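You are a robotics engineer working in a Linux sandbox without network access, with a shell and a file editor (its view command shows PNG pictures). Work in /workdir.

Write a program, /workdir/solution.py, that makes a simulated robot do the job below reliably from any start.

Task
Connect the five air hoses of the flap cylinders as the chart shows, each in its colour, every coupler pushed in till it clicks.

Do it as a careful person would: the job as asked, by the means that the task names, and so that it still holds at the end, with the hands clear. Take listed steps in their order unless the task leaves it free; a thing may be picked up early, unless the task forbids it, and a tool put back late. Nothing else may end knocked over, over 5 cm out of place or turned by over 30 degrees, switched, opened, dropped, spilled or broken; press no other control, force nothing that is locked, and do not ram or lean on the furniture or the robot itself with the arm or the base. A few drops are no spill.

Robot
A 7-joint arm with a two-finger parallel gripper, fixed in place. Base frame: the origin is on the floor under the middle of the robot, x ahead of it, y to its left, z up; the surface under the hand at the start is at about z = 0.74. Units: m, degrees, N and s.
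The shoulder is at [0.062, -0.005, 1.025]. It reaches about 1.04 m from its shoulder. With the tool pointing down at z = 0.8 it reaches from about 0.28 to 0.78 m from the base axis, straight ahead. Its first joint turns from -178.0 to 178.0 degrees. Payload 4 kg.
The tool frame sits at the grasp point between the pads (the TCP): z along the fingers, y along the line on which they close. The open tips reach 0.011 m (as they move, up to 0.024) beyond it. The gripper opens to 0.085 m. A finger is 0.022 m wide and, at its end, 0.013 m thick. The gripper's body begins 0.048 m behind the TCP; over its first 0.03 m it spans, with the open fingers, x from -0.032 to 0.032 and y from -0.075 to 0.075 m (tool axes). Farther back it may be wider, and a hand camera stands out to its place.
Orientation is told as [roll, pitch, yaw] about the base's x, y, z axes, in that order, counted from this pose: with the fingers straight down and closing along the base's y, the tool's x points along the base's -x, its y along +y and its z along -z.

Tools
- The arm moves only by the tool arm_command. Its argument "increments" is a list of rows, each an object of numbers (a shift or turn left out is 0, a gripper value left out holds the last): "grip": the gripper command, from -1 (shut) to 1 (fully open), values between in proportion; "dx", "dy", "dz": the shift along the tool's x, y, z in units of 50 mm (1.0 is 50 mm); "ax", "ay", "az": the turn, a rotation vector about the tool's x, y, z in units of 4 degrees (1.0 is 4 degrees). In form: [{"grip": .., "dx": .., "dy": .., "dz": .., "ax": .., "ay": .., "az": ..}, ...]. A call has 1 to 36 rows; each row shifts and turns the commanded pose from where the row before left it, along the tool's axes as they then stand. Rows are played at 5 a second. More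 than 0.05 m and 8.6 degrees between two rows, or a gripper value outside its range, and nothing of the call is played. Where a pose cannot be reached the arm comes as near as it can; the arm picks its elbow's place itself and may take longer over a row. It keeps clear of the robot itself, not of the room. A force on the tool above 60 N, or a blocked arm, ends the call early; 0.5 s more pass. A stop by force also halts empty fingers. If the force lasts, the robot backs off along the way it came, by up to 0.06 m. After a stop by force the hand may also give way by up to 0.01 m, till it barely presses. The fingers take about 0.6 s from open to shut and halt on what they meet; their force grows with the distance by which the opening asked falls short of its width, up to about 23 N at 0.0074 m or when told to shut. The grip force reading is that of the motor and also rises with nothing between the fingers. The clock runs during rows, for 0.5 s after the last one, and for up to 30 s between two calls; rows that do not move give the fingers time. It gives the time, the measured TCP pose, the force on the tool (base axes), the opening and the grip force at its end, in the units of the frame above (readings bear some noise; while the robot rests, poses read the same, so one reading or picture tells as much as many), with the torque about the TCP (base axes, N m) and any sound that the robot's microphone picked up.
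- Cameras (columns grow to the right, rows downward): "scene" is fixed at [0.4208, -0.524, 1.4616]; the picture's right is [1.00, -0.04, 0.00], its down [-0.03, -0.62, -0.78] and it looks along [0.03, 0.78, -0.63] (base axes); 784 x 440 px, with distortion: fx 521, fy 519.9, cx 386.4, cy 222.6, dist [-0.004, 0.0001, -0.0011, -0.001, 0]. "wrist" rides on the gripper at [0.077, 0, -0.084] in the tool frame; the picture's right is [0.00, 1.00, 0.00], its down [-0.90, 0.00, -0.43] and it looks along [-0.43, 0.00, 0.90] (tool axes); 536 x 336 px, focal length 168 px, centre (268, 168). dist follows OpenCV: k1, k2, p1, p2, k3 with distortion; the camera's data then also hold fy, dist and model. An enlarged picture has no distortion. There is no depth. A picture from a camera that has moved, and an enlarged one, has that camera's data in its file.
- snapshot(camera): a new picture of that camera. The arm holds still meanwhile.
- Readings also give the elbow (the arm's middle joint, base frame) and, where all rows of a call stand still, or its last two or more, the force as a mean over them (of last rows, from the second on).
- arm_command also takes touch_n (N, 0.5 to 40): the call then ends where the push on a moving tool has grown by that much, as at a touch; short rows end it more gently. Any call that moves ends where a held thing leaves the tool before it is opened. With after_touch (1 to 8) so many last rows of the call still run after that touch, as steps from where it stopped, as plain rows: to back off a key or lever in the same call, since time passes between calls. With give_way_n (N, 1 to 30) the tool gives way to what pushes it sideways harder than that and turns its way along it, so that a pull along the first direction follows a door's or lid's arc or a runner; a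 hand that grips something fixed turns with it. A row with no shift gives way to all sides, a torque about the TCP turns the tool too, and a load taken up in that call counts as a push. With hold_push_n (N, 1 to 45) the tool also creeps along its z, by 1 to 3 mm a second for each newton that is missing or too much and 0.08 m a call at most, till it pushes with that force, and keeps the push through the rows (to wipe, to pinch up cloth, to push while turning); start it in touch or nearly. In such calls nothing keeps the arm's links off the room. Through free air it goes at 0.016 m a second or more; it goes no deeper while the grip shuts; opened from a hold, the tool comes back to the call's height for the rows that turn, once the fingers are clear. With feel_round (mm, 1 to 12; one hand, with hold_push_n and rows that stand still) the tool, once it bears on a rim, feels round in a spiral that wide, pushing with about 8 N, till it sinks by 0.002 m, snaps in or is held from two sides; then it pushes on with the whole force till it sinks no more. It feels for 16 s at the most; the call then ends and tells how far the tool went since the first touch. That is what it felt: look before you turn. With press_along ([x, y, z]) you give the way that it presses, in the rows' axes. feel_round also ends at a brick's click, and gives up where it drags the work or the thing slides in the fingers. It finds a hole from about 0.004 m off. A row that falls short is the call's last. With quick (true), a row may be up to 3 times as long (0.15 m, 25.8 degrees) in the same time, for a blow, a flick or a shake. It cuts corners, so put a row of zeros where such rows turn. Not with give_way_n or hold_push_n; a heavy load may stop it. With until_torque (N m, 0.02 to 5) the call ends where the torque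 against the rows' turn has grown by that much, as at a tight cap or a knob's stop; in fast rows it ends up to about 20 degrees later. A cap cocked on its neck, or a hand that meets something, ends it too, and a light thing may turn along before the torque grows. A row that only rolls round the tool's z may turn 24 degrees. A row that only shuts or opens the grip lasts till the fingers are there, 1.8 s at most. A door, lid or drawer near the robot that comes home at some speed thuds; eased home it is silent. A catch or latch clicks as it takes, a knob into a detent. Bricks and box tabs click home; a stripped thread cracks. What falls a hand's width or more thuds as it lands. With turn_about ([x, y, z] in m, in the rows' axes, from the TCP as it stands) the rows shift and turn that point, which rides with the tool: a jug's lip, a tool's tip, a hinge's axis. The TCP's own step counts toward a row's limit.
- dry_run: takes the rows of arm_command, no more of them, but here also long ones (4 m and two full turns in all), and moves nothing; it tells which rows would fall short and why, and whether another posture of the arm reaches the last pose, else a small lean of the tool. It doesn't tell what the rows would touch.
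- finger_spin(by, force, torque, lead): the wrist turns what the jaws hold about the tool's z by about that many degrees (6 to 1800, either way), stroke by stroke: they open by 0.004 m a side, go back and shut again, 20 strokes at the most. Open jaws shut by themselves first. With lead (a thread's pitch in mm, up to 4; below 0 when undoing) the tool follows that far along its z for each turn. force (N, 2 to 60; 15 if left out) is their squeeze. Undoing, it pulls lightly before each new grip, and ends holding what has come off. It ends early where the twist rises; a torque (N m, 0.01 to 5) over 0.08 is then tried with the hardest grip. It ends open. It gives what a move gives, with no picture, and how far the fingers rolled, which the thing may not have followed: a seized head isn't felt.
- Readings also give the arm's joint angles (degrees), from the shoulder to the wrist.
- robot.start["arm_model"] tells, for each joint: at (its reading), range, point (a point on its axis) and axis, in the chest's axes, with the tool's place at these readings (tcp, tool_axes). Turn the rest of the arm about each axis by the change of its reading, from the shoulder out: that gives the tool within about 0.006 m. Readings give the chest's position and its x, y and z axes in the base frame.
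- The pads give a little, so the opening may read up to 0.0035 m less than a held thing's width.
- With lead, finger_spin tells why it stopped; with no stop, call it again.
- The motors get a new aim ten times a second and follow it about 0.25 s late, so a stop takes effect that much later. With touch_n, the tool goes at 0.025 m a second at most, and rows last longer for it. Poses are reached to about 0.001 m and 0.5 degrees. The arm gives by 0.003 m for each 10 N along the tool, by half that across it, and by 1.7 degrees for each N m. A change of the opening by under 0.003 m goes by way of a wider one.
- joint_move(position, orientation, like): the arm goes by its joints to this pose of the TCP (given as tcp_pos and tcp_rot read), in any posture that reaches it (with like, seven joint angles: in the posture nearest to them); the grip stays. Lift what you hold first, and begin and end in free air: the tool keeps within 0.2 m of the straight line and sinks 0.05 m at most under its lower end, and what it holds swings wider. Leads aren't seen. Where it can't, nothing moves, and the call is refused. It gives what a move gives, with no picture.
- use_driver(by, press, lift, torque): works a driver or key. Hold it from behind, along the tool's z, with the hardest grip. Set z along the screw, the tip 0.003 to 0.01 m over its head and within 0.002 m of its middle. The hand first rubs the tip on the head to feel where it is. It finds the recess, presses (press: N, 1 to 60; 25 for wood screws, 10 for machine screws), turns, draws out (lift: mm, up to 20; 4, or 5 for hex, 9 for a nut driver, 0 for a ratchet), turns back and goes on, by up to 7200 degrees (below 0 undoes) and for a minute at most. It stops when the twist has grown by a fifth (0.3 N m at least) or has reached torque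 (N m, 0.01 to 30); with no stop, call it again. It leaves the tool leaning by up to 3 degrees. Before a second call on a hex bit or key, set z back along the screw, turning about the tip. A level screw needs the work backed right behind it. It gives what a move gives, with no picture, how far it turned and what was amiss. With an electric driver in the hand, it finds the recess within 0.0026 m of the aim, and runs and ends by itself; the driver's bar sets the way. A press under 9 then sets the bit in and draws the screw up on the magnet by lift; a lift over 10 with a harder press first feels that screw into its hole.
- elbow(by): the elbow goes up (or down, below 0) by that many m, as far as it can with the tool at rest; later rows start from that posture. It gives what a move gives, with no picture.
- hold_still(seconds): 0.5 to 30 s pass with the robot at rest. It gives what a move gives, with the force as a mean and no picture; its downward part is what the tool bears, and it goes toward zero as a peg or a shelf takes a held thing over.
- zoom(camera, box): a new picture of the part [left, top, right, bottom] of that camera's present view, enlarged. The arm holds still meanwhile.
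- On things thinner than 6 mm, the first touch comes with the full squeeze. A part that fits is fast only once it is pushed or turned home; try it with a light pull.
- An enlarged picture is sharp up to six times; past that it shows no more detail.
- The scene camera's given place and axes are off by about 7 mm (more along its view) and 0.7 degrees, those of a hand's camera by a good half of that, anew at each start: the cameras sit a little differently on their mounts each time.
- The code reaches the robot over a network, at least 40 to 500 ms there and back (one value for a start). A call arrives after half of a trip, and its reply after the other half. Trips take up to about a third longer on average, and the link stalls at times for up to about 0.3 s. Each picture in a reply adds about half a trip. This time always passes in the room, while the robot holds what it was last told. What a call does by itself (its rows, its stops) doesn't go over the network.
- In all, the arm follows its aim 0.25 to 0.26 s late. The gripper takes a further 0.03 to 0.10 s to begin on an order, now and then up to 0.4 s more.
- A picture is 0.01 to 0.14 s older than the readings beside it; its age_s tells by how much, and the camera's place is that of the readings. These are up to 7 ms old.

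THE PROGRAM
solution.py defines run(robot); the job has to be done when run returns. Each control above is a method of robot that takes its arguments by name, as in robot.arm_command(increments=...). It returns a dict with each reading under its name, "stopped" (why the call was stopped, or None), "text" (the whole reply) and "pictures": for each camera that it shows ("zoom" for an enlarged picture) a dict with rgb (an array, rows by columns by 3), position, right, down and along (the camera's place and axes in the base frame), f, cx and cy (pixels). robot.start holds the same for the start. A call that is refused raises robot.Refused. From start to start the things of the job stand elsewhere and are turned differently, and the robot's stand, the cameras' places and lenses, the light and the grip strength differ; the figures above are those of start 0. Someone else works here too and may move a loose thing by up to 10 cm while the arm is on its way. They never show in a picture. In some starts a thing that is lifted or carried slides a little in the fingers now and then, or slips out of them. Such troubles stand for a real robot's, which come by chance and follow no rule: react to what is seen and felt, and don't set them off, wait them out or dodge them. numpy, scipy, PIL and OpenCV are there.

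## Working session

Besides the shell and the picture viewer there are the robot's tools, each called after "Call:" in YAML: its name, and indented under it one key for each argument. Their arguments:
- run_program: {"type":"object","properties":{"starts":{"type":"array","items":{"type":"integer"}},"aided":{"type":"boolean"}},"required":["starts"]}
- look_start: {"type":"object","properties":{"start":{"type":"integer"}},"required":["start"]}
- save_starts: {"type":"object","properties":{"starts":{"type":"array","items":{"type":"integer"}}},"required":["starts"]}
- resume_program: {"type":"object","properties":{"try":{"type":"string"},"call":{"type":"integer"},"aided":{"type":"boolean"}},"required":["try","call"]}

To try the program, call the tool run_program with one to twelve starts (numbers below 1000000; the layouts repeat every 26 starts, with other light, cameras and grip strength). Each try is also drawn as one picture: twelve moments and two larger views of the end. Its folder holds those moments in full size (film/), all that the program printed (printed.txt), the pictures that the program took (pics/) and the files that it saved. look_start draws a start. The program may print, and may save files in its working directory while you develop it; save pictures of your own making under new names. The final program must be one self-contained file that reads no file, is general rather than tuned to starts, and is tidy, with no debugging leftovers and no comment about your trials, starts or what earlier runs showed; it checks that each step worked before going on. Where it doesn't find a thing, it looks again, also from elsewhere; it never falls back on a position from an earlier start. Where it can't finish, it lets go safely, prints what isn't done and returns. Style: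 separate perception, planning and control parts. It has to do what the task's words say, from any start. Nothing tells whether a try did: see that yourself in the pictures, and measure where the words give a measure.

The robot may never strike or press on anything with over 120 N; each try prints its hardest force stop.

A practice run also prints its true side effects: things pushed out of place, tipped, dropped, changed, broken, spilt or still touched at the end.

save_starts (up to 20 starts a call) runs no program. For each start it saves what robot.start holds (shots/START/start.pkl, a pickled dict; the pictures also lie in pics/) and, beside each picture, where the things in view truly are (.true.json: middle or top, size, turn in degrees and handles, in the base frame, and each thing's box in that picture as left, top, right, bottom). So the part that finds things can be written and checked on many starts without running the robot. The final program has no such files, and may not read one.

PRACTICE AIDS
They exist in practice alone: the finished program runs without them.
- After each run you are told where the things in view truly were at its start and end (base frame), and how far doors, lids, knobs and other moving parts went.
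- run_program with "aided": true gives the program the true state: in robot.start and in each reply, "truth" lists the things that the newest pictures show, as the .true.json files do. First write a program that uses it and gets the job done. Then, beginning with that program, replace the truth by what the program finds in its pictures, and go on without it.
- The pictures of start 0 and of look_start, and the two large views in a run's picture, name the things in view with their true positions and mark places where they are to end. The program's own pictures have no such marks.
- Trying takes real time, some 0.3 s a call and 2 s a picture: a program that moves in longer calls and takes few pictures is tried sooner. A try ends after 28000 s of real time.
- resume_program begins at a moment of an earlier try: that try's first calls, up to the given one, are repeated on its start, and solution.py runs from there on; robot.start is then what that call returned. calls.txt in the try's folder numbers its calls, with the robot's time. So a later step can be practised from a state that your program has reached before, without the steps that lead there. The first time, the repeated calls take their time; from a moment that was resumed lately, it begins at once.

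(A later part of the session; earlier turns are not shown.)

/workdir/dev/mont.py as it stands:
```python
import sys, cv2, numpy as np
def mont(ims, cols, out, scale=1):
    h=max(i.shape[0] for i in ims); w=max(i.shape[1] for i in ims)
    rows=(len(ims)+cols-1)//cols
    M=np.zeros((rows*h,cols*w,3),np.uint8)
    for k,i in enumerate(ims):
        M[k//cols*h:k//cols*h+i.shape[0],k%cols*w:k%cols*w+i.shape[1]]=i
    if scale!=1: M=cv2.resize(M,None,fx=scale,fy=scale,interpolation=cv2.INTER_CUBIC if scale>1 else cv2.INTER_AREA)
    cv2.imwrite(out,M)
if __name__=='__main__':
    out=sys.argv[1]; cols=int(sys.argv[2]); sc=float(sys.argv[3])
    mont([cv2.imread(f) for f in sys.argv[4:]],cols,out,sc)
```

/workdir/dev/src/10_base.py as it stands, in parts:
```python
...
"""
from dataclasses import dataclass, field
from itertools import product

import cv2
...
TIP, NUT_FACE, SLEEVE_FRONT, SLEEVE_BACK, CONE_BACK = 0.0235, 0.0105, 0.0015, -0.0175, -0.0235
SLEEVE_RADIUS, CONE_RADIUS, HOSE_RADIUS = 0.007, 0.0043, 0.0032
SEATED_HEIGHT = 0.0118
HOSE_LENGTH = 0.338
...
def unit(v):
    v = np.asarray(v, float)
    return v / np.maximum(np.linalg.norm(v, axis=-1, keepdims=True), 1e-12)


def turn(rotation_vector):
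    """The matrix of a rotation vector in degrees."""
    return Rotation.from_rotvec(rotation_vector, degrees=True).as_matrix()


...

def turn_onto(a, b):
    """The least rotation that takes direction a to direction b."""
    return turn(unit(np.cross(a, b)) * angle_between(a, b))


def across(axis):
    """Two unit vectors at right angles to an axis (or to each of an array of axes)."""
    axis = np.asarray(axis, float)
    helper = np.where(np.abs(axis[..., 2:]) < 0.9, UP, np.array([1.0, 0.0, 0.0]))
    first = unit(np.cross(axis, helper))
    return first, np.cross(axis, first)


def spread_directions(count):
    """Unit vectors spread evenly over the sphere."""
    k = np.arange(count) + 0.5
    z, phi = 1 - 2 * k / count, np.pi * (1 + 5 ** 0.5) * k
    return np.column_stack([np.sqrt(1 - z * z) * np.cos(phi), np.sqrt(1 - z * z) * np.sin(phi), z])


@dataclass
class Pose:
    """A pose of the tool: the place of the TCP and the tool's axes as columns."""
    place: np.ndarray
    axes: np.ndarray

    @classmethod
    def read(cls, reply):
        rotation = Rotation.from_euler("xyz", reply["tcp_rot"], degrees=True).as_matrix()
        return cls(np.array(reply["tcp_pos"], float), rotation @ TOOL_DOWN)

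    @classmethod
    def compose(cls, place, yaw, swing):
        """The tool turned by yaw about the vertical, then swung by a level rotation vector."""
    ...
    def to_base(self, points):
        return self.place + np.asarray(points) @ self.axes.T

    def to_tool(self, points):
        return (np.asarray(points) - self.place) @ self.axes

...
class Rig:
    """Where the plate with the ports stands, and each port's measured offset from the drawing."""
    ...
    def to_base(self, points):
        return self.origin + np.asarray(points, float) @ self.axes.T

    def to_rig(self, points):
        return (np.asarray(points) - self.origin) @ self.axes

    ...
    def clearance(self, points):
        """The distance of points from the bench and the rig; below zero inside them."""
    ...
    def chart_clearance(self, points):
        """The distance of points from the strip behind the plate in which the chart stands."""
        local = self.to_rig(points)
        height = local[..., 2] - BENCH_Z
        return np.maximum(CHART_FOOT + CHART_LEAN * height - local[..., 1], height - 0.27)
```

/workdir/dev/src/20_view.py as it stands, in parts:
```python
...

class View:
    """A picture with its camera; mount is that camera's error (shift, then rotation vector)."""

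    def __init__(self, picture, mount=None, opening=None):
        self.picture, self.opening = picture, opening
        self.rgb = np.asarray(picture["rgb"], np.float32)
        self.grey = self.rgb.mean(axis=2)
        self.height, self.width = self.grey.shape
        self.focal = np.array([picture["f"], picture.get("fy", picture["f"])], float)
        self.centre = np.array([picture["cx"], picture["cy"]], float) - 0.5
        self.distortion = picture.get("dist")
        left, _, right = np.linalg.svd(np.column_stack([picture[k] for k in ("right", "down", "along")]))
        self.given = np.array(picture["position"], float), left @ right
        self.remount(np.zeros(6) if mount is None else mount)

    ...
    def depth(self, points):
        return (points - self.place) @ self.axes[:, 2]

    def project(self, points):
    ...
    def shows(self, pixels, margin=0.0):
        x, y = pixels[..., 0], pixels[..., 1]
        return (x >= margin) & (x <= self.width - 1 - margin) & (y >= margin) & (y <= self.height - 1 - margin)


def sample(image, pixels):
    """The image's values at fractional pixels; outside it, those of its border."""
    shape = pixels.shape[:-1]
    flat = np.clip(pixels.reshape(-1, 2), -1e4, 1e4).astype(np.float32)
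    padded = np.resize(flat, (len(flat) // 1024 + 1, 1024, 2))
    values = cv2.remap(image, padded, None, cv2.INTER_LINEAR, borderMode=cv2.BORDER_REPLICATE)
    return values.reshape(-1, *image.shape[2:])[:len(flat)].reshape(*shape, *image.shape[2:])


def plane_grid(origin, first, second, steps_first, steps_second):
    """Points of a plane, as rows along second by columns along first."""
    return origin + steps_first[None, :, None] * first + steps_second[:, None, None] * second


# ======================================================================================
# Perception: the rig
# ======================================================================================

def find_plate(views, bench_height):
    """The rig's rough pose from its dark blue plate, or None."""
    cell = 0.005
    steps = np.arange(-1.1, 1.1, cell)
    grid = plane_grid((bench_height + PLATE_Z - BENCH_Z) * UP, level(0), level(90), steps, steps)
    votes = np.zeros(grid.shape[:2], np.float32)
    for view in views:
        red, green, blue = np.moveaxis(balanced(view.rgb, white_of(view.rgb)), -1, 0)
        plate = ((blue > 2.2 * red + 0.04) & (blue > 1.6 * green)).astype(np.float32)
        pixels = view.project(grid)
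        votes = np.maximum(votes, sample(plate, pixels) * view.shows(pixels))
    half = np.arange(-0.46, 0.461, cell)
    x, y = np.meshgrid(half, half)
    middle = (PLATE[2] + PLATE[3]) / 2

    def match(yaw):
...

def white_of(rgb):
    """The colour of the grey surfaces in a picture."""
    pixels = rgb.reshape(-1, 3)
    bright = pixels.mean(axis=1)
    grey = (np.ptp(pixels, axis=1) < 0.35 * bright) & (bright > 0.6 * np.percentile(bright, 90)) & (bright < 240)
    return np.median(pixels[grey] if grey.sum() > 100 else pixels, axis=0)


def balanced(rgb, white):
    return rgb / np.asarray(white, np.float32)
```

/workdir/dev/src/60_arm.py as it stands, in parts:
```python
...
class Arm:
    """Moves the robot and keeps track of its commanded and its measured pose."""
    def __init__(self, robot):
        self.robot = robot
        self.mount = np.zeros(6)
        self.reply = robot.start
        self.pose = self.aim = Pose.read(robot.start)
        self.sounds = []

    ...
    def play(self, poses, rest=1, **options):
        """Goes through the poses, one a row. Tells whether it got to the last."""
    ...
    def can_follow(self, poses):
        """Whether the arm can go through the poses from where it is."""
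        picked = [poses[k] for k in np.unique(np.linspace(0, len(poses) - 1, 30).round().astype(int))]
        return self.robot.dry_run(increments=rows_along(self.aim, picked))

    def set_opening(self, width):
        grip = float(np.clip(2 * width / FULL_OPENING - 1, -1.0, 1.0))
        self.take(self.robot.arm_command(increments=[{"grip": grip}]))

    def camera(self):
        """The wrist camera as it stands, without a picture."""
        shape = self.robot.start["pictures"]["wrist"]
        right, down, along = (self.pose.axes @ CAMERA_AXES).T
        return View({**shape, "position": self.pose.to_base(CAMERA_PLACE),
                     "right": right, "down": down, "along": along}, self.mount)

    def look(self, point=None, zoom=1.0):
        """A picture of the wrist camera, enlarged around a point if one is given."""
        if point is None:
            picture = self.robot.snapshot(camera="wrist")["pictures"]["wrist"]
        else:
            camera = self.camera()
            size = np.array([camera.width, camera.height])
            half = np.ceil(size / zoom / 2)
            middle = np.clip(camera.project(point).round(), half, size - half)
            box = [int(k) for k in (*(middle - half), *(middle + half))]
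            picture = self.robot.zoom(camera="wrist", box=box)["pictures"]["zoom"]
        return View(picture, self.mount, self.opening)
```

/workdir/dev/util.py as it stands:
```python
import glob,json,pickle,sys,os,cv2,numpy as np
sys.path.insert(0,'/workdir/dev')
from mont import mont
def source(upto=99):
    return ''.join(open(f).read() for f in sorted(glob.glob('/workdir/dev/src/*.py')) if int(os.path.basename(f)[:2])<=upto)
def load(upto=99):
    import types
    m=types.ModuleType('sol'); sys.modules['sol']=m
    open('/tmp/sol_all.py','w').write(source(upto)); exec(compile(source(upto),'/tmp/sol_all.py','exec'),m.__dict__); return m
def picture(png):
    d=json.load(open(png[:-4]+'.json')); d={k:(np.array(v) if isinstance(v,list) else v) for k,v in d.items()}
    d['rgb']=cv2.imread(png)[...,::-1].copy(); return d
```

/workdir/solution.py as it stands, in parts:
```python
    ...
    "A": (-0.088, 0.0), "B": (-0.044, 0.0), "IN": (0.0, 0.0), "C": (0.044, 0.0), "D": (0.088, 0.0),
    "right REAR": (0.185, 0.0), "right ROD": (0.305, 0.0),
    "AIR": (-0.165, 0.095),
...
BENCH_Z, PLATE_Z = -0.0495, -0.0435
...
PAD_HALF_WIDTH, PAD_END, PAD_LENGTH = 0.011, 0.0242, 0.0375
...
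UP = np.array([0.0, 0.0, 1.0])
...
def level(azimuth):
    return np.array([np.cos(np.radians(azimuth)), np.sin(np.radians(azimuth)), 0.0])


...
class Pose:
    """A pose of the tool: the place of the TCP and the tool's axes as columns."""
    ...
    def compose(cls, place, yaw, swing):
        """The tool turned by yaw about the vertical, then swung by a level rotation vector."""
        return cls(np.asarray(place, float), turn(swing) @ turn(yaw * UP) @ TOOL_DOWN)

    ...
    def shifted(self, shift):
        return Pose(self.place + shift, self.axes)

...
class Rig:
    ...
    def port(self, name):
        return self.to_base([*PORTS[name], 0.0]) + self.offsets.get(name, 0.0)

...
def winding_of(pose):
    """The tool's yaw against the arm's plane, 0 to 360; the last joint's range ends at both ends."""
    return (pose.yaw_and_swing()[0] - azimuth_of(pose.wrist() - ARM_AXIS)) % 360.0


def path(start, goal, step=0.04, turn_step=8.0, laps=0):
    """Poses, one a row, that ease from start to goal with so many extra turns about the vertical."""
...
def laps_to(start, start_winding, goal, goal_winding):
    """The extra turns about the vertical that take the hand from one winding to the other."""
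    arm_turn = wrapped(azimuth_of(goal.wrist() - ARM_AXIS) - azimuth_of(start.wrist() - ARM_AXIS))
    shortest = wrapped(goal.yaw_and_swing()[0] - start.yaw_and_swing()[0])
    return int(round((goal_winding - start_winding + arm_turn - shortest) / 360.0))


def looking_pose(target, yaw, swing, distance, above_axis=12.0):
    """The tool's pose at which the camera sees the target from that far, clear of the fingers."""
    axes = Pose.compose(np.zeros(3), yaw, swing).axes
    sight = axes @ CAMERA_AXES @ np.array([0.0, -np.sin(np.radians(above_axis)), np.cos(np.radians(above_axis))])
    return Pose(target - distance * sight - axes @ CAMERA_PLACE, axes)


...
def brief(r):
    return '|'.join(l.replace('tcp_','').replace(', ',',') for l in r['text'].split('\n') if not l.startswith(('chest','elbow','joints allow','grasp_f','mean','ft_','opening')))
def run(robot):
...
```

View /workdir/dev/a.png

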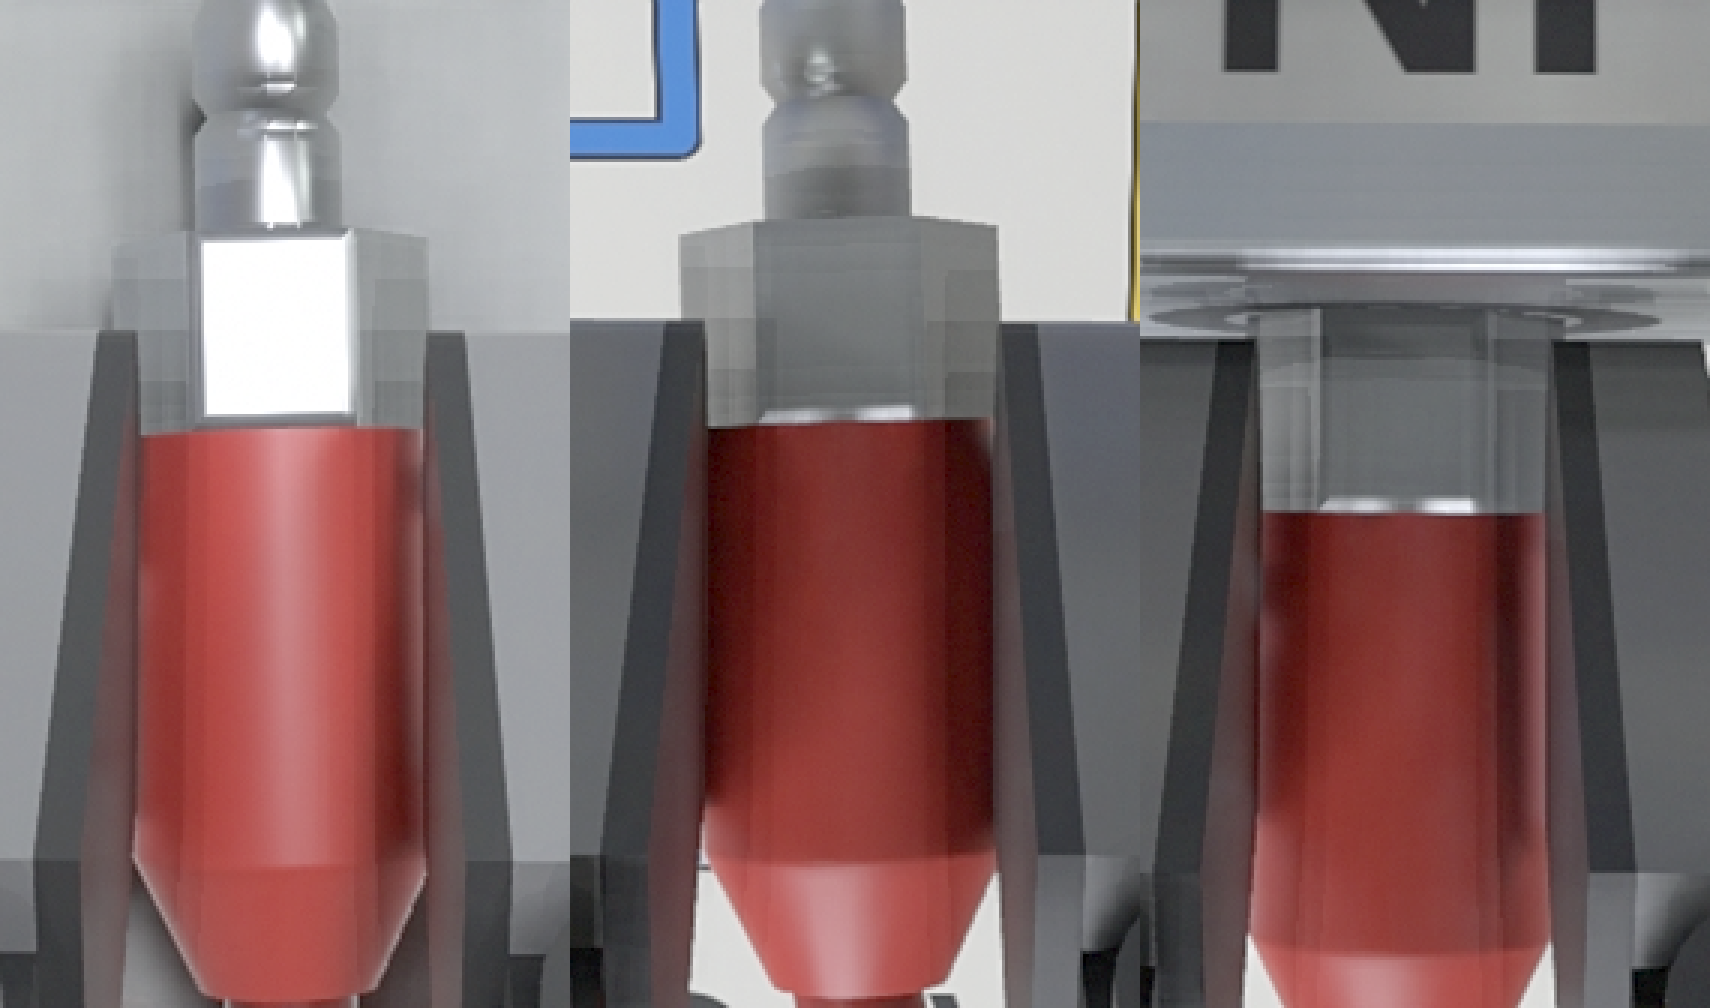

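```bash
cd /workdir/dev && python3 - <<'E'
s=open('src/10_base.py').read()
s=s.replace("SLEEVE_RADIUS, CONE_RADIUS, HOSE_RADIUS = 0.007, 0.0043, 0.0032","SLEEVE_RADIUS, CONE_RADIUS, HOSE_RADIUS = 0.0065, 0.004, 0.003")
s=s.replace("from dataclasses import dataclass, field\n","from dataclasses import dataclass, field\nfrom functools import cached_property\n")
s=s.replace('''def turn_onto(a, b):''','''def ramp(x, zero, one):
    """Rises from 0 where x is at the first value to 1 where it is at the second."""
    return np.clip((x - zero) / (one - zero), 0.0, 1.0)


def dot(a, b):
    return np.sum(a * b, axis=-1)


def turn_onto(a, b):''')
s=s.rstrip('\n')+'''


@dataclass(eq=False)
class Coupler:
    """A coupler by its middle and the direction in which its tip points."""
    colour: str
    middle: np.ndarray
    axis: np.ndarray

    def at(self, along):
        return self.middle + np.multiply.outer(along, self.axis)

    def in_base(self, pose):
        return Coupler(self.colour, pose.to_base(self.middle), pose.axes @ self.axis)

    def in_tool(self, pose):
        return Coupler(self.colour, pose.to_tool(self.middle), self.axis @ pose.axes)


'''
open('src/10_base.py','w').write(s)
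s=open('src/20_view.py').read()
s=s.replace('''class View:
    """A picture with its camera; mount is that camera's error (shift, then rotation vector)."""

    def __init__(self, picture, mount=None, opening=None):
        self.picture, self.opening = picture, opening
''','''@dataclass
class Tint:
    """How a camera shows grey, and the hue in which it shows the blue plate."""
    white: np.ndarray
    plate_hue: float = 0.14


class View:
    """A picture with its camera; mount is that camera's error (shift, then rotation vector)."""

    def __init__(self, picture, mount=None, tint=None):
        self.picture = picture
''')
s=s.replace('''        self.focal = np.array(''','''        self.tint = tint or Tint(white_of(self.rgb))
        self.focal = np.array(''')
s=s.replace('''        return (x >= margin) & (x <= self.width - 1 - margin) & (y >= margin) & (y <= self.height - 1 - margin)
''','''        return (x >= margin) & (x <= self.width - 1 - margin) & (y >= margin) & (y <= self.height - 1 - margin)

    def pixel_size(self, points):
        return self.depth(points) / self.focal[0]

    @cached_property
    def light(self):
        """The red, green and blue light, as shares of that of a grey surface."""
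        return np.moveaxis(cv2.GaussianBlur((self.rgb / np.float32(self.tint.white)) ** 2.2, (0, 0), 0.6), -1, 0)

    @cached_property
    def blue_hue(self):
        red, green, blue = self.light
        return (green - red) / np.maximum(blue - red, 1e-3)

    @cached_property
    def colours(self):
        """For each colour of hose, how surely each pixel has it (0 to 1)."""
        red, green, blue = self.light
        warm_hue = (green - blue) / np.maximum(red - blue, 1e-3)
        greener = cv2.medianBlur(self.blue_hue, 3) - self.tint.plate_hue
        maps = {
            "red": ramp((red - green) / (red + 0.02), 0.3, 0.6) * ramp(np.abs(warm_hue), 0.3, 0.15),
            "yellow": ramp((red - blue) / (red + 0.03), 0.3, 0.6) * ramp(np.abs(warm_hue - 0.62), 0.35, 0.25),
            "blue": ramp((blue - red) / (blue + 0.04), 0.3, 0.6) * ramp(greener, 0.02, 0.045) * ramp(greener, 0.3, 0.2),
        }
        return {colour: values.astype(np.float32) for colour, values in maps.items()}

    def colour_at(self, colour, points):
        """How surely the points show the colour, and whether they are in the picture."""
        pixels = self.project(points)
        return sample(self.colours[colour], pixels), self.shows(pixels) & (self.depth(points) > 0.03)
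''')
a=s.index('def white_of')
s=s[:a].rstrip('\n')+'''


def measure_tint(views):
    """The tint that the pictures of the plate have in common."""
    white = np.median([view.tint.white for view in views], axis=0)
    hues = []
    for view in views:
        view = View(view.picture, tint=Tint(white))
        red, _, blue = view.light
        hues.append(view.blue_hue[blue > 4 * red + 0.15])
    return Tint(white, float(np.median(np.concatenate(hues))))


'''
s=s.replace('''def plane_grid(''','''def white_of(rgb):
    """The colour of the grey surfaces in a picture."""
    pixels = rgb.reshape(-1, 3)
    bright = pixels.mean(axis=1)
    grey = (np.ptp(pixels, axis=1) < 0.35 * bright) & (bright > 0.6 * np.percentile(bright, 90)) & (bright < 240)
    return np.median(pixels[grey] if grey.sum() > 100 else pixels, axis=0).clip(1.0)


def plane_grid(''')
s=s.replace("np.moveaxis(balanced(view.rgb, white_of(view.rgb)), -1, 0)","np.moveaxis(view.rgb / view.tint.white, -1, 0)")
open('src/20_view.py','w').write(s)
E
cat > src/30_coupler.py <<'E'
# ======================================================================================
# Perception: couplers
# ======================================================================================

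# Places on a coupler (along its axis, across it) that have its colour, and ones that have not.
COLOURED_SPOTS = np.array([*product((-0.001, -0.008, -0.015), (-0.004, 0.0, 0.004)),
                           (-0.021, 0.0), (-0.027, 0.0), (-0.033, 0.0)])
PLAIN_SPOTS = np.array([*product((-0.001, -0.008, -0.015), (-0.0095, 0.0095)),
                        *product((0.008, 0.014), (-0.003, 0.0, 0.003)), (-0.031, -0.0075), (-0.031, 0.0075)])


def coupler_likeness(views, colour, middles, axes):
    """For each view and each pose of a coupler, how well the colours agree (1 at best); NaN out of view."""
    spots = np.vstack([COLOURED_SPOTS, PLAIN_SPOTS])
    weights = np.concatenate([np.full(len(COLOURED_SPOTS), 1 / len(COLOURED_SPOTS)),
                              np.full(len(PLAIN_SPOTS), -1.5 / len(PLAIN_SPOTS))])
    scores = []
    for view in views:
        side = unit(np.cross(axes, middles - view.place))
        points = middles[:, None] + spots[:, :1] * axes[:, None] + spots[:, 1:] * side[:, None]
        values, shown = view.colour_at(colour, points)
        scores.append(np.where(shown.mean(axis=1) > 0.85, values @ weights, np.nan))
    return np.array(scores)


def agreed(scores):
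    """One score from those of the views: two must see the thing, and the worst of more counts little."""
    ranked = -np.sort(-np.nan_to_num(scores, nan=-9.0), axis=0)
    others = ranked[2:]
    weights = 0.4 * (others > -9.0)
    return (ranked[:2].clip(-1).sum(axis=0) + (weights * others.clip(0)).sum(axis=0)) / (2 + weights.sum(axis=0))


def thick_spots(views, colour, rig):
    """Places at which the colour is as thick as a sleeve in two views or more, the likeliest first."""
    thickness = [cv2.distanceTransform((view.colours[colour] > 0.5).astype(np.uint8), cv2.DIST_L2, 5)
                 for view in views]
    found = []
    for view, thick in zip(views, thickness):
        smooth = cv2.GaussianBlur(thick, (0, 0), 1.5)
        rows, columns = np.nonzero((smooth == ndimage.maximum_filter(smooth, 9)) & (thick >= 2.0))
        depths = SLEEVE_RADIUS * view.focal[0] / thick[rows, columns, None] * np.linspace(0.6, 1.35, 120)
        rays = view.rays(np.column_stack([columns, rows]))
        points = view.place + depths[..., None] * (rays / (rays @ view.axes[:, 2])[:, None])[:, None]
        fits = []
        for other, other_thick in zip(views, thickness):
            pixels = other.project(points)
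            share = sample(other_thick, pixels) * other.pixel_size(points) / SLEEVE_RADIUS
            fits.append(np.where(other.shows(pixels), 1 - np.abs(share - 1), np.nan))
        free = (rig.clearance(points) > -0.002) | (rig.to_rig(points)[..., 1] < -0.24)
        fit = np.where(free & (rig.chart_clearance(points) > 0.01), agreed(np.array(fits)), 0.0)
        found += [(row.max(), line[row.argmax()]) for row, line in zip(fit, points) if row.max() > 0.62]
    spots = []
    for _, point in sorted(found, key=lambda f: -f[0]):
        if all(np.linalg.norm(point - other) > 0.006 for other in spots):
            spots.append(point)
    return spots[:30]


def find_couplers(views, colour, rig):
    """The couplers of one colour that the views show, plugged or loose."""
    directions, shifts = spread_directions(400), np.array([0.003, 0.0075, 0.012])
    axes = np.repeat(directions, len(shifts), axis=0)
    found = []
    for spot in thick_spots(views, colour, rig):
        middles = spot + axes * np.tile(shifts, len(directions))[:, None]
        scores = agreed(coupler_likeness(views, colour, middles, axes))
        if scores.max() > 0.5:
            coupler = fit_coupler(views, Coupler(colour, middles[scores.argmax()], axes[scores.argmax()]))
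            found.append((likeness_of(views, coupler), coupler))
    couplers = []
    for score, coupler in sorted(found, key=lambda f: -f[0]):
        apart = all(np.linalg.norm(coupler.at(-0.008) - other.at(-0.008)) > 0.011 for other in couplers)
        if score > 0.66 and apart:
            coupler.score = score
            couplers.append(coupler)
    return couplers


def likeness_of(views, coupler):
    return float(agreed(coupler_likeness(views, coupler.colour, coupler.middle[None], coupler.axis[None]))[0])


def flank(view, coupler, ends, radii, count):
    """Points of the outline of a cylinder or cone on the coupler's axis, with their outward directions."""
    to_camera = view.place - coupler.middle
    height = to_camera @ coupler.axis
    level_part = to_camera - height * coupler.axis
    near, slope = unit(level_part), (radii[1] - radii[0]) / (ends[1] - ends[0])
    cosine = (radii[0] + slope * (height - ends[0])) / max(np.linalg.norm(level_part), 1e-6)
    if abs(cosine) > 0.85:
        return np.zeros((0, 3)), np.zeros((0, 3))
    shares = np.tile(np.linspace(0.0, 1.0, count + 2)[1:-1], 2)
    radial = cosine * near + np.outer(np.repeat([-1, 1], count) * np.sqrt(1 - cosine ** 2), np.cross(coupler.axis, near))
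    points = coupler.at(ends[0] + shares * (ends[1] - ends[0])) + (radii[0] + shares * (radii[1] - radii[0]))[:, None] * radial
    return points, unit(radial - slope * coupler.axis)


def rim(view, coupler, along, radius, count):
    """Points of the near half of a circle on the coupler, with the directions across it toward the tip."""
    to_camera = view.place - coupler.middle
    near = unit(to_camera - (to_camera @ coupler.axis) * coupler.axis)
    angles = np.arcsin(np.linspace(-0.9, 0.9, count))
    radial = np.outer(np.cos(angles), near) + np.outer(np.sin(angles), np.cross(coupler.axis, near))
    points = coupler.at(along) + radius * radial
    outward = unit(np.cross(np.cross(coupler.axis, radial), points - view.place))
    return points, outward * np.sign(outward @ coupler.axis)[:, None]


def coloured_outline(view, coupler):
    parts = [flank(view, coupler, (SLEEVE_BACK, SLEEVE_FRONT), (SLEEVE_RADIUS, SLEEVE_RADIUS), 8),
             flank(view, coupler, (CONE_BACK, SLEEVE_BACK), (CONE_RADIUS, SLEEVE_RADIUS), 3),
             rim(view, coupler, SLEEVE_FRONT, SLEEVE_RADIUS, 9)]
    return np.vstack([points for points, _ in parts]), np.vstack([outward for _, outward in parts])


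def colour_edges(view, colour, points, outward, reach):
    """How far out from each point the colour ends, and how clearly it does (0 to 1)."""
    steps = np.linspace(-reach, reach, 25)
    values, shown = view.colour_at(colour, points[:, None] + steps[:, None] * outward[:, None])
    drop = np.clip(values[:, :-1] - values[:, 1:], 0.0, None)
    middles = (steps[:-1] + steps[1:]) / 2
    width = 1.5 * view.pixel_size(points)[:, None] + reach / 12
    nearby = np.exp(-0.5 * ((middles[:, None] - middles) / width[..., None]) ** 2)
    best = middles[(np.einsum("nij,nj->ni", nearby, drop) * (1 - 0.4 * np.abs(middles) / reach)).argmax(axis=1)]
    drop *= np.abs(middles - best[:, None]) < 2 * width
    total = drop.sum(axis=1)
    return drop @ middles / np.maximum(total, 1e-6), ramp(total, 0.3, 0.7) * shown.all(axis=1)


def nudged(coupler, points, outward, offsets, weights, shifts, spins):
    """The coupler moved, by the given kinds of shift and spin, so that its outline goes out by the offsets."""
    lever = 0.02
    effect = np.hstack([outward @ shifts.T, np.cross(points - coupler.middle, outward) @ spins.T / lever])
    motion, trust = np.zeros(effect.shape[1]), np.ones(len(offsets))
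    for _ in range(6):
        weighted = effect * (weights ** 2 * trust)[:, None]
        motion = np.linalg.solve(weighted.T @ effect + np.eye(len(motion)) / 0.003 ** 2, weighted.T @ offsets)
        errors = np.abs(effect @ motion - offsets) * weights
        trust = 1 / (1 + (errors / max(1.0, 2 * np.median(errors))) ** 2)
    spin = np.degrees(motion[len(shifts):] @ spins / lever)
    return Coupler(coupler.colour, coupler.middle + motion[:len(shifts)] @ shifts, turn(spin) @ coupler.axis)


def fit_coupler(views, coupler, reaches=(0.004, 0.003, 0.002, 0.002, 0.0015)):
    """The coupler moved till its coloured outline lies on the edges in the views."""
    for reach in reaches:
        parts = []
        for view in views:
            points, outward = coloured_outline(view, coupler)
            offsets, clear = colour_edges(view, coupler.colour, points, outward, reach)
            parts.append((points, outward, offsets, clear / (0.5 * np.abs(view.pixel_size(points)) + 0.0002)))
        coupler = nudged(coupler, *map(np.concatenate, zip(*parts)), np.eye(3), np.array(across(coupler.axis)))
    return coupler


# ======================================================================================
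# Perception: hoses
# ======================================================================================

def hose_evidence(views, colour, points):
    """For each view, how much the points look like the middle of a hose of the colour; NaN out of view."""
    scores = []
    for view in views:
        pixels = view.project(points)
        own, covered = (sample(image, pixels) for image in view.hose_maps[colour])
        scores.append(np.where(view.shows(pixels) & (view.depth(points) > 0.03), np.maximum(own, 0.5 * covered), np.nan))
    return np.array(scores)


def trace_hose(views, coupler, rig):
    """The line of the hose from a coupler on, a hose's length long, and how clearly each point is seen."""
    step, beam = 0.008, 250
    bends = np.array([(0.0, 0.0)] + [(np.tan(np.radians(bend)) * np.cos(side), np.tan(np.radians(bend)) * np.sin(side))
                                     for bend, count in ((6, 6), (13, 10), (22, 12))
                                     for side in np.arange(count) * 2 * np.pi / count])
    bend_cost = 3.0 * dot(bends, bends)
    lines, headings, totals = coupler.at(CONE_BACK)[None, None], -coupler.axis[None], np.zeros(1)
    for _ in range(round(HOSE_LENGTH / step)):
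        first, second = across(headings)
        onward = unit(headings[:, None] + bends[:, :1] * first[:, None] + bends[:, 1:] * second[:, None])
        points = lines[:, -1, None] + step * onward
        gain = np.nan_to_num(hose_evidence(views, coupler.colour, points), nan=0.45).mean(axis=0)
        sunk = ramp(rig.clearance(points), 0.002, -0.004) * (rig.to_rig(points)[..., 1] > -0.26)
        scores = (totals[:, None] + gain - sunk - bend_cost).ravel()
        points, onward = points.reshape(-1, 3), onward.reshape(-1, 3)
        order = np.argsort(-scores)[:8 * beam]
        cells = np.hstack([points[order] / 0.002, onward[order] / 0.25]).round().astype(int)
        kept = order[np.sort(np.unique(cells, axis=0, return_index=True)[1])[:beam]]
        lines = np.concatenate([lines[kept // len(bends)], points[kept, None]], axis=1)
        headings, totals = onward[kept], scores[kept]
    return lines[0], agreed(hose_evidence(views, coupler.colour, lines[0]))


E
python3 - <<'E'
s=open('/workdir/dev/src/20_view.py').read()
s=s.replace('''    def colour_at(self''','''    @cached_property
    def hose_maps(self):
        """For each colour, maps that peak along its hoses and along the hoses that may cover them."""
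        soft = {colour: cv2.GaussianBlur(values, (0, 0), 1.6) for colour, values in self.colours.items()}
        return {colour: (soft[colour], sum(soft.values()) - soft[colour]) for colour in soft}

    def colour_at(self''')
open('/workdir/dev/src/20_view.py','w').write(s)
E
cat >> util.py <<'E'

BGR={'red':(0,0,255),'blue':(255,128,0),'yellow':(0,220,255)}
def draw(S,v,couplers=(),lines=(),scale=1,gamma=0.8):
    im=(255*(v.rgb[...,::-1]/255.)**gamma).astype(np.uint8).copy()
    if scale!=1: im=cv2.resize(im,None,fx=scale,fy=scale,interpolation=cv2.INTER_CUBIC)
    P=lambda x:((v.project(x)+0.5)*scale-0.5)
    I=lambda p:tuple(int(round(k*16)) for k in np.clip(p,-2000,4000))
    for c in couplers:
        if v.depth(c.middle)<0.03: continue
        for p in P(S.coloured_outline(v,c)[0]): cv2.circle(im,I(p),12,(0,255,0),-1,cv2.LINE_AA,4)
        cv2.line(im,I(P(c.middle)),I(P(c.at(S.TIP))),(255,0,255),1,cv2.LINE_AA,4)
    for l in lines:
        for p,d in zip(P(l),v.depth(l)):
            if d>0.03: cv2.circle(im,I(p),16,(255,255,255),-1,cv2.LINE_AA,4)
    return im
E
cat > t8.py <<'E'
from util import *
import time
S=load()
P='/workdir/runs/009_start4/pics/'
o,y,off,m=pickle.load(open('cal4.pkl','rb')); rig=S.Rig(o,y,off)
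tint=S.measure_tint([S.View(picture(P+'%03d_zoom.png'%k)) for k in (5,7,10,12,15,17)]); print(tint)
vs=[S.View(picture(P+'%03d_zoom.png'%k),m,tint) for k in (20,22,25)]
tr=json.load(open('/workdir/shots/4/pics/000_scene.true.json')); tr=tr if isinstance(tr,list) else tr['things']
T=np.array([x['centre'] for x in tr if x['name']=='hose coupler'])
cs=[];ls=[]
for c in S.COLOURS:
    t0=time.time(); f=S.find_couplers(vs,c,rig); t1=time.time()
    for k in f:
        d=T-k.middle; print(c,rig.to_rig(k.middle).round(4),(k.axis@rig.axes).round(2),round(k.score,2),(d[np.linalg.norm(d,axis=1).argmin()]*1000).round(1))
        l,e=S.trace_hose(vs,k,rig); ls.append(l); print('   ',rig.to_rig(l[-1]).round(3),e.mean().round(2),e.min().round(2),[np.linalg.norm(l[-1]-q.at(S.CONE_BACK)).round(3) for q in f])
    cs+=f; print(t1-t0,time.time()-t1)
mont([draw(S,v,cs,ls,1.7) for v in vs]+[cv2.resize((np.dstack([vs[1].colours[c] for c in ('blue','yellow','red')])*255).astype(np.uint8),None,fx=1.7,fy=1.7)],2,'a.png')
E
python3 t8.py
```

```text
Tint(white=array([137.5, 134.5, 127. ], dtype=float32), plate_hue=0.14255543053150177)
0.0849466323852539 3.814697265625e-06
blue [ 0.4506 -0.1284 -0.0415] [0.99 0.01 0.12] 1.0 [-0.3  1.3 -1.2]
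    [ 0.116 -0.051 -0.036] 0.93 0.81 [np.float64(0.321), np.float64(0.002)]
blue [ 0.096  -0.0368 -0.0347] [-0.84  0.54  0.11] 0.97 [-0.4 -0.3 -2.1]
    [ 0.427 -0.128 -0.044] 0.93 0.78 [np.float64(0.001), np.float64(0.321)]
0.30446338653564453 1.0430328845977783
yellow [ 0.3682 -0.1114 -0.0423] [1.   0.08 0.02] 1.0 [-1.1  1.  -0.5]
    [ 0.014 -0.143 -0.044] 0.92 0.37 [np.float64(0.332), np.float64(0.074), np.float64(0.001)]
yellow [ 0.0853 -0.0832 -0.0452] [ 0.96  0.19 -0.19] 0.98 [-1.  -1.1  2.4]
    [-0.271 -0.098 -0.042] 0.09 -1.0 [np.float64(0.616), np.float64(0.334), np.float64(0.29)]
yellow [-0.0079 -0.1462 -0.0384] [-0.96 -0.14  0.25] 0.97 [-0.6  2.5 -4.3]
    [ 0.345 -0.113 -0.043] 0.92 0.36 [np.float64(0.001), np.float64(0.284), np.float64(0.332)]
0.636044979095459 1.5283904075622559
```

View /workdir/dev/a.png

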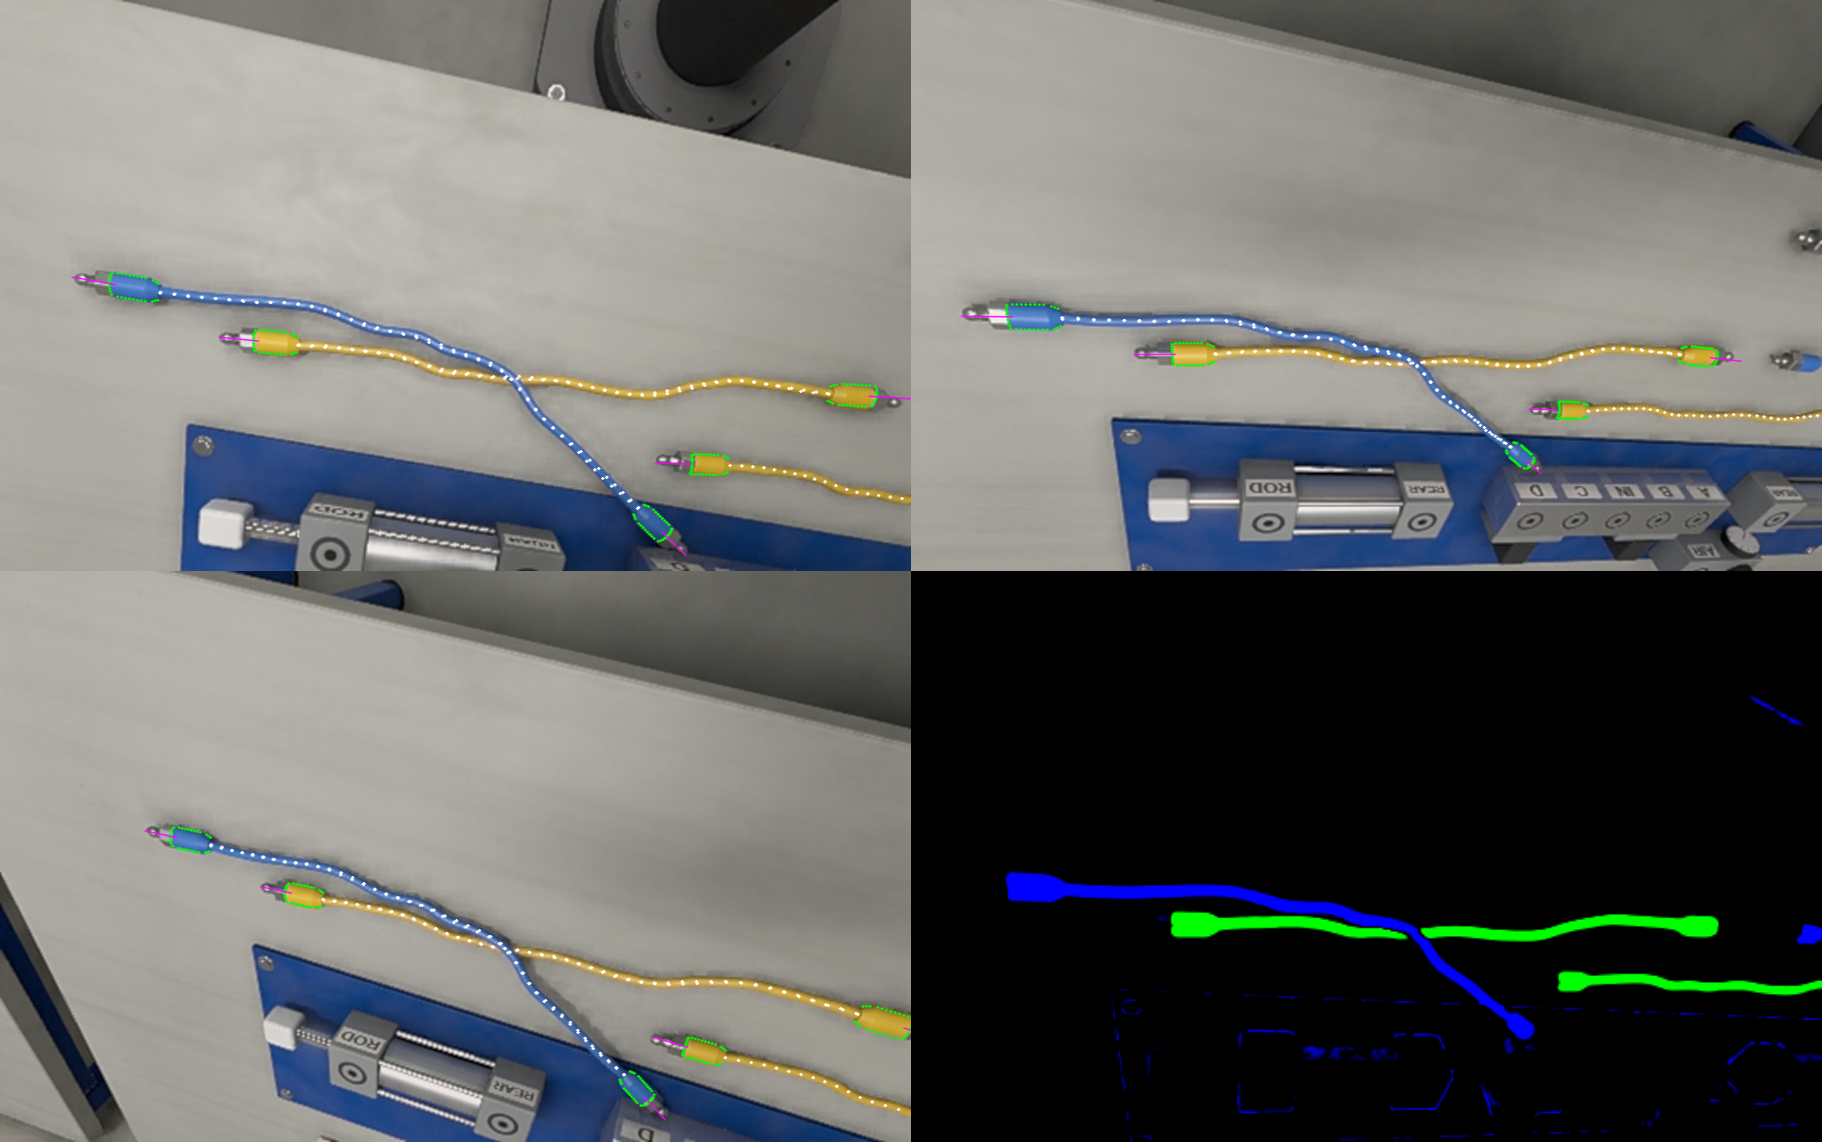

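```bash
cd /workdir/dev && grep -n "0.4616" ../runs/007_start0/printed.txt | cut -c200-600; grep -n "0.7687" ../runs/007_start0/printed.txt | cut -c200-600; python3 - <<'E'
s=open('src/60_arm.py').read()
s=s.replace("return View(picture, self.mount, self.opening)","return View(picture, self.mount, self.tint)").replace("self.mount = np.zeros(6)\n","self.mount, self.tint = np.zeros(6), None\n")
open('src/60_arm.py','w').write(s)
E
cat > exp1.py <<'E'
def brief(r):
    return '|'.join(l.replace('tcp_','').replace(', ',',') for l in r['text'].split('\n') if not l.startswith(('chest','elbow','joints allow','grasp_f','ft_','opening')))
def run(robot):
    import pickle,time
    arm=Arm(robot); t0=time.time()
    rig=Rig(np.array([0.46360465,0.39225238,0.78972264]),-45.0205)
    arm.mount=np.array([-0.00046937,-0.00459874,-0.00624505,-0.45959479,0.22706015,-0.02823087])
    def go(goal,w=None,**kw):
        if w is None: w=winding_of(goal)
        p=path(arm.aim,goal,laps=laps_to(arm.aim,arm.winding,goal,w))
        ok=arm.play(p,**kw); print(ok,len(p),'w',round(w),'err',((arm.pose.place-goal.place)*1000).round(1),brief(arm.reply),round(time.time()-t0,1))
    def zoom(pt,hw,hh):
        c=arm.camera().project(pt).round(); box=[int(k) for k in (c[0]-hw,c[1]-hh,c[0]+hw,c[1]+hh)]
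        r=robot.zoom(camera='wrist',box=box); p=r['pictures']['zoom']; print(box,p['rgb'].shape,p['f'],p['cx'],p['cy'],round(time.time()-t0,1))
    c=rig.to_base([0.3675,-0.111,-0.0427]); d=rig.right
    for yaw,sw,hw,hh in [(rig.yaw+180,-25*rig.back,44,44),(rig.yaw+180,-45*rig.back,30,44),(rig.yaw+180,15*rig.back,44,60),(rig.yaw+270,25*rig.right,44,28),(rig.yaw+270,-25*rig.right,44,20)]:
        go(looking_pose(c,yaw,sw,0.19,3)); zoom(c,hw,hh)
    zoom(c+0.0*UP,134,110)
    # touch the bare bench
    arm.set_opening(0.03)
    T=rig.to_base([0.3,-0.21,BENCH_Z])
    for th in (45,35,0):
        G=Pose.compose(T+0.045*UP,rig.yaw+180,-th*rig.back); go(G.shifted(0.03*UP)); go(G)
        for tn,st in ((3,0.002),(5,0.01)):
            arm.play([G.shifted(-k*st*UP) for k in range(1,int(0.03/st)+1)],touch_n=tn)
            print(th,tn,st,'touch at',(arm.pose.place-T).round(4),'model',round(PAD_END*np.cos(np.radians(th))+0.011*np.sin(np.radians(th)),4),brief(arm.reply))
            go(G)
    # fine positioning at a port
    H=Pose.compose(rig.port('right REAR')+0.09*UP,rig.yaw+110,45*level(rig.yaw+20)); go(H.shifted(0.05*UP)); go(H)
    for k in range(5):
        arm.play([arm.aim],rest=0); print('  still',((arm.pose.place-H.place)*1000).round(2),Rotation.from_matrix(arm.pose.axes@H.axes.T).as_rotvec(degrees=True).round(2))
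    for k in range(8):
        H=H.shifted(-0.002*UP); arm.play([H],rest=k%2*2); print('  step',((arm.pose.place-H.place)*1000).round(2),Rotation.from_matrix(arm.pose.axes@H.axes.T).as_rotvec(degrees=True).round(2))
    for k in range(6):
        arm.play([arm.aim.shifted(H.place-arm.pose.place)],rest=1); print('  fix',((arm.pose.place-H.place)*1000).round(2),Rotation.from_matrix(arm.pose.axes@H.axes.T).as_rotvec(degrees=True).round(2))
    go(H)
    for k in range(4):
        ps=[H.shifted(-0.0005*j*UP) for j in range(1,9)]; H=ps[-1]; arm.play(ps,rest=0,touch_n=2.5); print('  slow',((arm.pose.place-H.place)*1000).round(2),brief(arm.reply))
    print(arm.can_follow(path(arm.aim,H.shifted(0.1*UP))))
    print(arm.can_follow(path(arm.aim,H.shifted(-0.4*rig.back))))
    print(robot.elbow(by=0.3)['text'],time.time()-t0)
E
cat src/*.py exp1.py > ../solution.py
```

```text
g: 0.0296 | grasp_force: 0.1 | joint angles: [6.3, 44.6, -35.1, 139.7, -6.5, -50.6, -149.8]
: 0.0341 | grasp_force: 0.0 | joint angles: [81.9, 49.7, 11.0, 102.4, 27.1, 51.5, -143.5]
```

Call:
run_program:
  starts: [4]
  aided: true

```text
start 4: the program ran to its end; ended at 91 s after 59 calls; force stops 0; side effects: none; picture: runs/010_start4/film.png
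truly, at the start (base frame, m): air hose middle [0.149, 0.39, 0.744]; hose coupler middle [0.016, 0.524, 0.747], turned 49.0 degrees; hose coupler middle [0.276, 0.248, 0.747], turned -139.0 degrees; air hose middle [0.16, 0.496, 0.744]; hose coupler middle [0.023, 0.627, 0.747], turned 51.0 degrees; hose coupler middle [0.29, 0.358, 0.747], turned -140.0 degrees; air hose middle [0.326, 0.401, 0.744]; hose coupler middle [0.181, 0.524, 0.747], turned 50.0 degrees; hose coupler middle [0.464, 0.272, 0.747], turned -133.0 degrees; air hose middle [0.571, 0.126, 0.749]; hose coupler middle [0.505, 0.298, 0.753], turned -163.0 degrees; hose coupler middle [0.691, -0.016, 0.747], turned 43.0 degrees; air hose middle [0.502, 0.179, 0.744]; hose coupler middle [0.354, 0.297, 0.747], turned 47.0 degrees; hose coupler middle [0.644, 0.054, 0.747], turned -131.0 degrees
truly, at the end (base frame, m): air hose middle [0.149, 0.39, 0.744]; hose coupler middle [0.016, 0.524, 0.747], turned 49.0 degrees; hose coupler middle [0.276, 0.248, 0.747], turned -139.0 degrees; air hose middle [0.16, 0.496, 0.744]; hose coupler middle [0.023, 0.627, 0.747], turned 51.0 degrees; hose coupler middle [0.29, 0.358, 0.747], turned -140.0 degrees; air hose middle [0.326, 0.401, 0.744]; hose coupler middle [0.181, 0.524, 0.747], turned 50.0 degrees; hose coupler middle [0.464, 0.272, 0.747], turned -133.0 degrees; air hose middle [0.571, 0.126, 0.749]; hose coupler middle [0.505, 0.298, 0.753], turned -163.0 degrees; hose coupler middle [0.691, -0.016, 0.747], turned 43.0 degrees; air hose middle [0.502, 0.179, 0.744]; hose coupler middle [0.354, 0.297, 0.747], turned 47.0 degrees; hose coupler middle [0.644, 0.054, 0.747], turned -131.0 degrees; hose chart middle [0.773, 0.477, 0.873], turned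 -46.0 degrees
139.0, 'tilt': 90, 'foot_top_z': [0.74, 0.754]}, {'name': 'air hose', 'centre': [0.16, 0.496, 0.744], 'corners': [[0.039, 0.611, 0.747], [0.274, 0.374, 0.747], [0.274, 0.374, 0.747], [0.039, 0.611, 0.747]], 'top_z': 0.747}, {'name': 'hose coupler', 'centre': [0.023, 0.627, 0.747], 'size': [0.014, 0.015, 0.047], 'yaw': 51.0, 'tilt': 90, 'foot_top_z': [0.74, 0.754]}, {'name': 'hose coupler', 'centre': [0.29, 0.358, 0.747], 'size': [0.014, 0.015, 0.047], 'yaw': -140.0, 'tilt': 90, 'foot_top_z': [0.74, 0.754]}, {'name': 'air hose', 'centre': [0.326, 0.401, 0.744], 'corners': [[0.198, 0.509, 0.747], [0.447, 0.287, 0.747], [0.447, 0.287, 0.747], [0.198, 0.509, 0.747]], 'top_z': 0.747}, {'name': 'hose coupler', 'centre': [0.181, 0.524, 0.747], 'size': [0.014, 0.015, 0.047], 'yaw': 50.0, 'tilt': 90, 'foot_top_z': [0.74, 0.754]}, {'name': 'hose coupler', 'centre': [0.464, 0.272, 0.747], 'size': [0.014, 0.015, 0.047], 'yaw': -133.0, 'tilt': 90, 'foot_top_z': [0.74, 0.754]}, {'name': 'air hose', 'centre': [0.571, 0.126, 0.749], 'corners': [[0.674, -0.001, 0.747], [0.674, -0.001, 0.747], [0.51, 0.277, 0.753], [0.51, 0.277, 0.753]], 'top_z': 0.755}, {'name': 'hose coupler', 'centre': [0.505, 0.298, 0.753], 'size': [0.014, 0.015, 0.047], 'yaw': -163.0, 'tilt': 92, 'foot_top_z': [0.743, 0.763]}, {'name': 'hose coupler', 'centre': [0.691, -0.016, 0.747], 'size': [0.014, 0.015, 0.047], 'yaw': 43.0, 'tilt': 92, 'foot_top_z': [0.737, 0.758]}, {'name': 'air hose', 'centre': [0.502, 0.179, 0.744], 'corners': [[0.371, 0.282, 0.747], [0.627, 0.068, 0.747], [0.627, 0.068, 0.747], [0.371, 0.282, 0.747]], 'top_z': 0.747}, {'name': 'hose coupler', 'centre': [0.354, 0.297, 0.747], 'size': [0.014, 0.015, 0.047], 'yaw': 47.0, 'tilt': 90, 'foot_top_z': [0.74, 0.754]}, {'name': 'hose coupler',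 'centre': [0.644, 0.054, 0.747], 'size': [0.014, 0.015, 0.047], 'yaw': -131.0, 'tilt': 90, 'foot_top_z': [0.74, 0.754]}, {'name': 'hose chart', 'centre': [0.773, 0.477, 0.873], 'size': [0.42, 0.193, 0.265], 'yaw': -46.0, 'tilt': 0, 'foot_top_z': [0.74, 1.005]}], 'pictures': {}}
clock: 90.6
tcp_pos: [0.5956, 0.2618, 0.8454]
tcp_rot: [-0.4, -44.9, 65.2]
force: [-0.8, 0.2, -0.5]
ft_torque: [-0.03, -0.03, -0.02]
opening: 0.0307
grasp_force: 0.1
joint angles: [20.1, 43.4, 17.7, 107.0, -92.5, 47.1, -46.0]
elbow: [0.335, 0.0931, 1.3305]
out of reach, approached as far as the arm can: row 1
chest position: [0.0, 0.0, 1.0248]
chest axes: [[1.0, 0.0, 0.0], [0.0, 1.0, 0.0], [0.0, 0.0, 1.0]] 65.79763174057007
```

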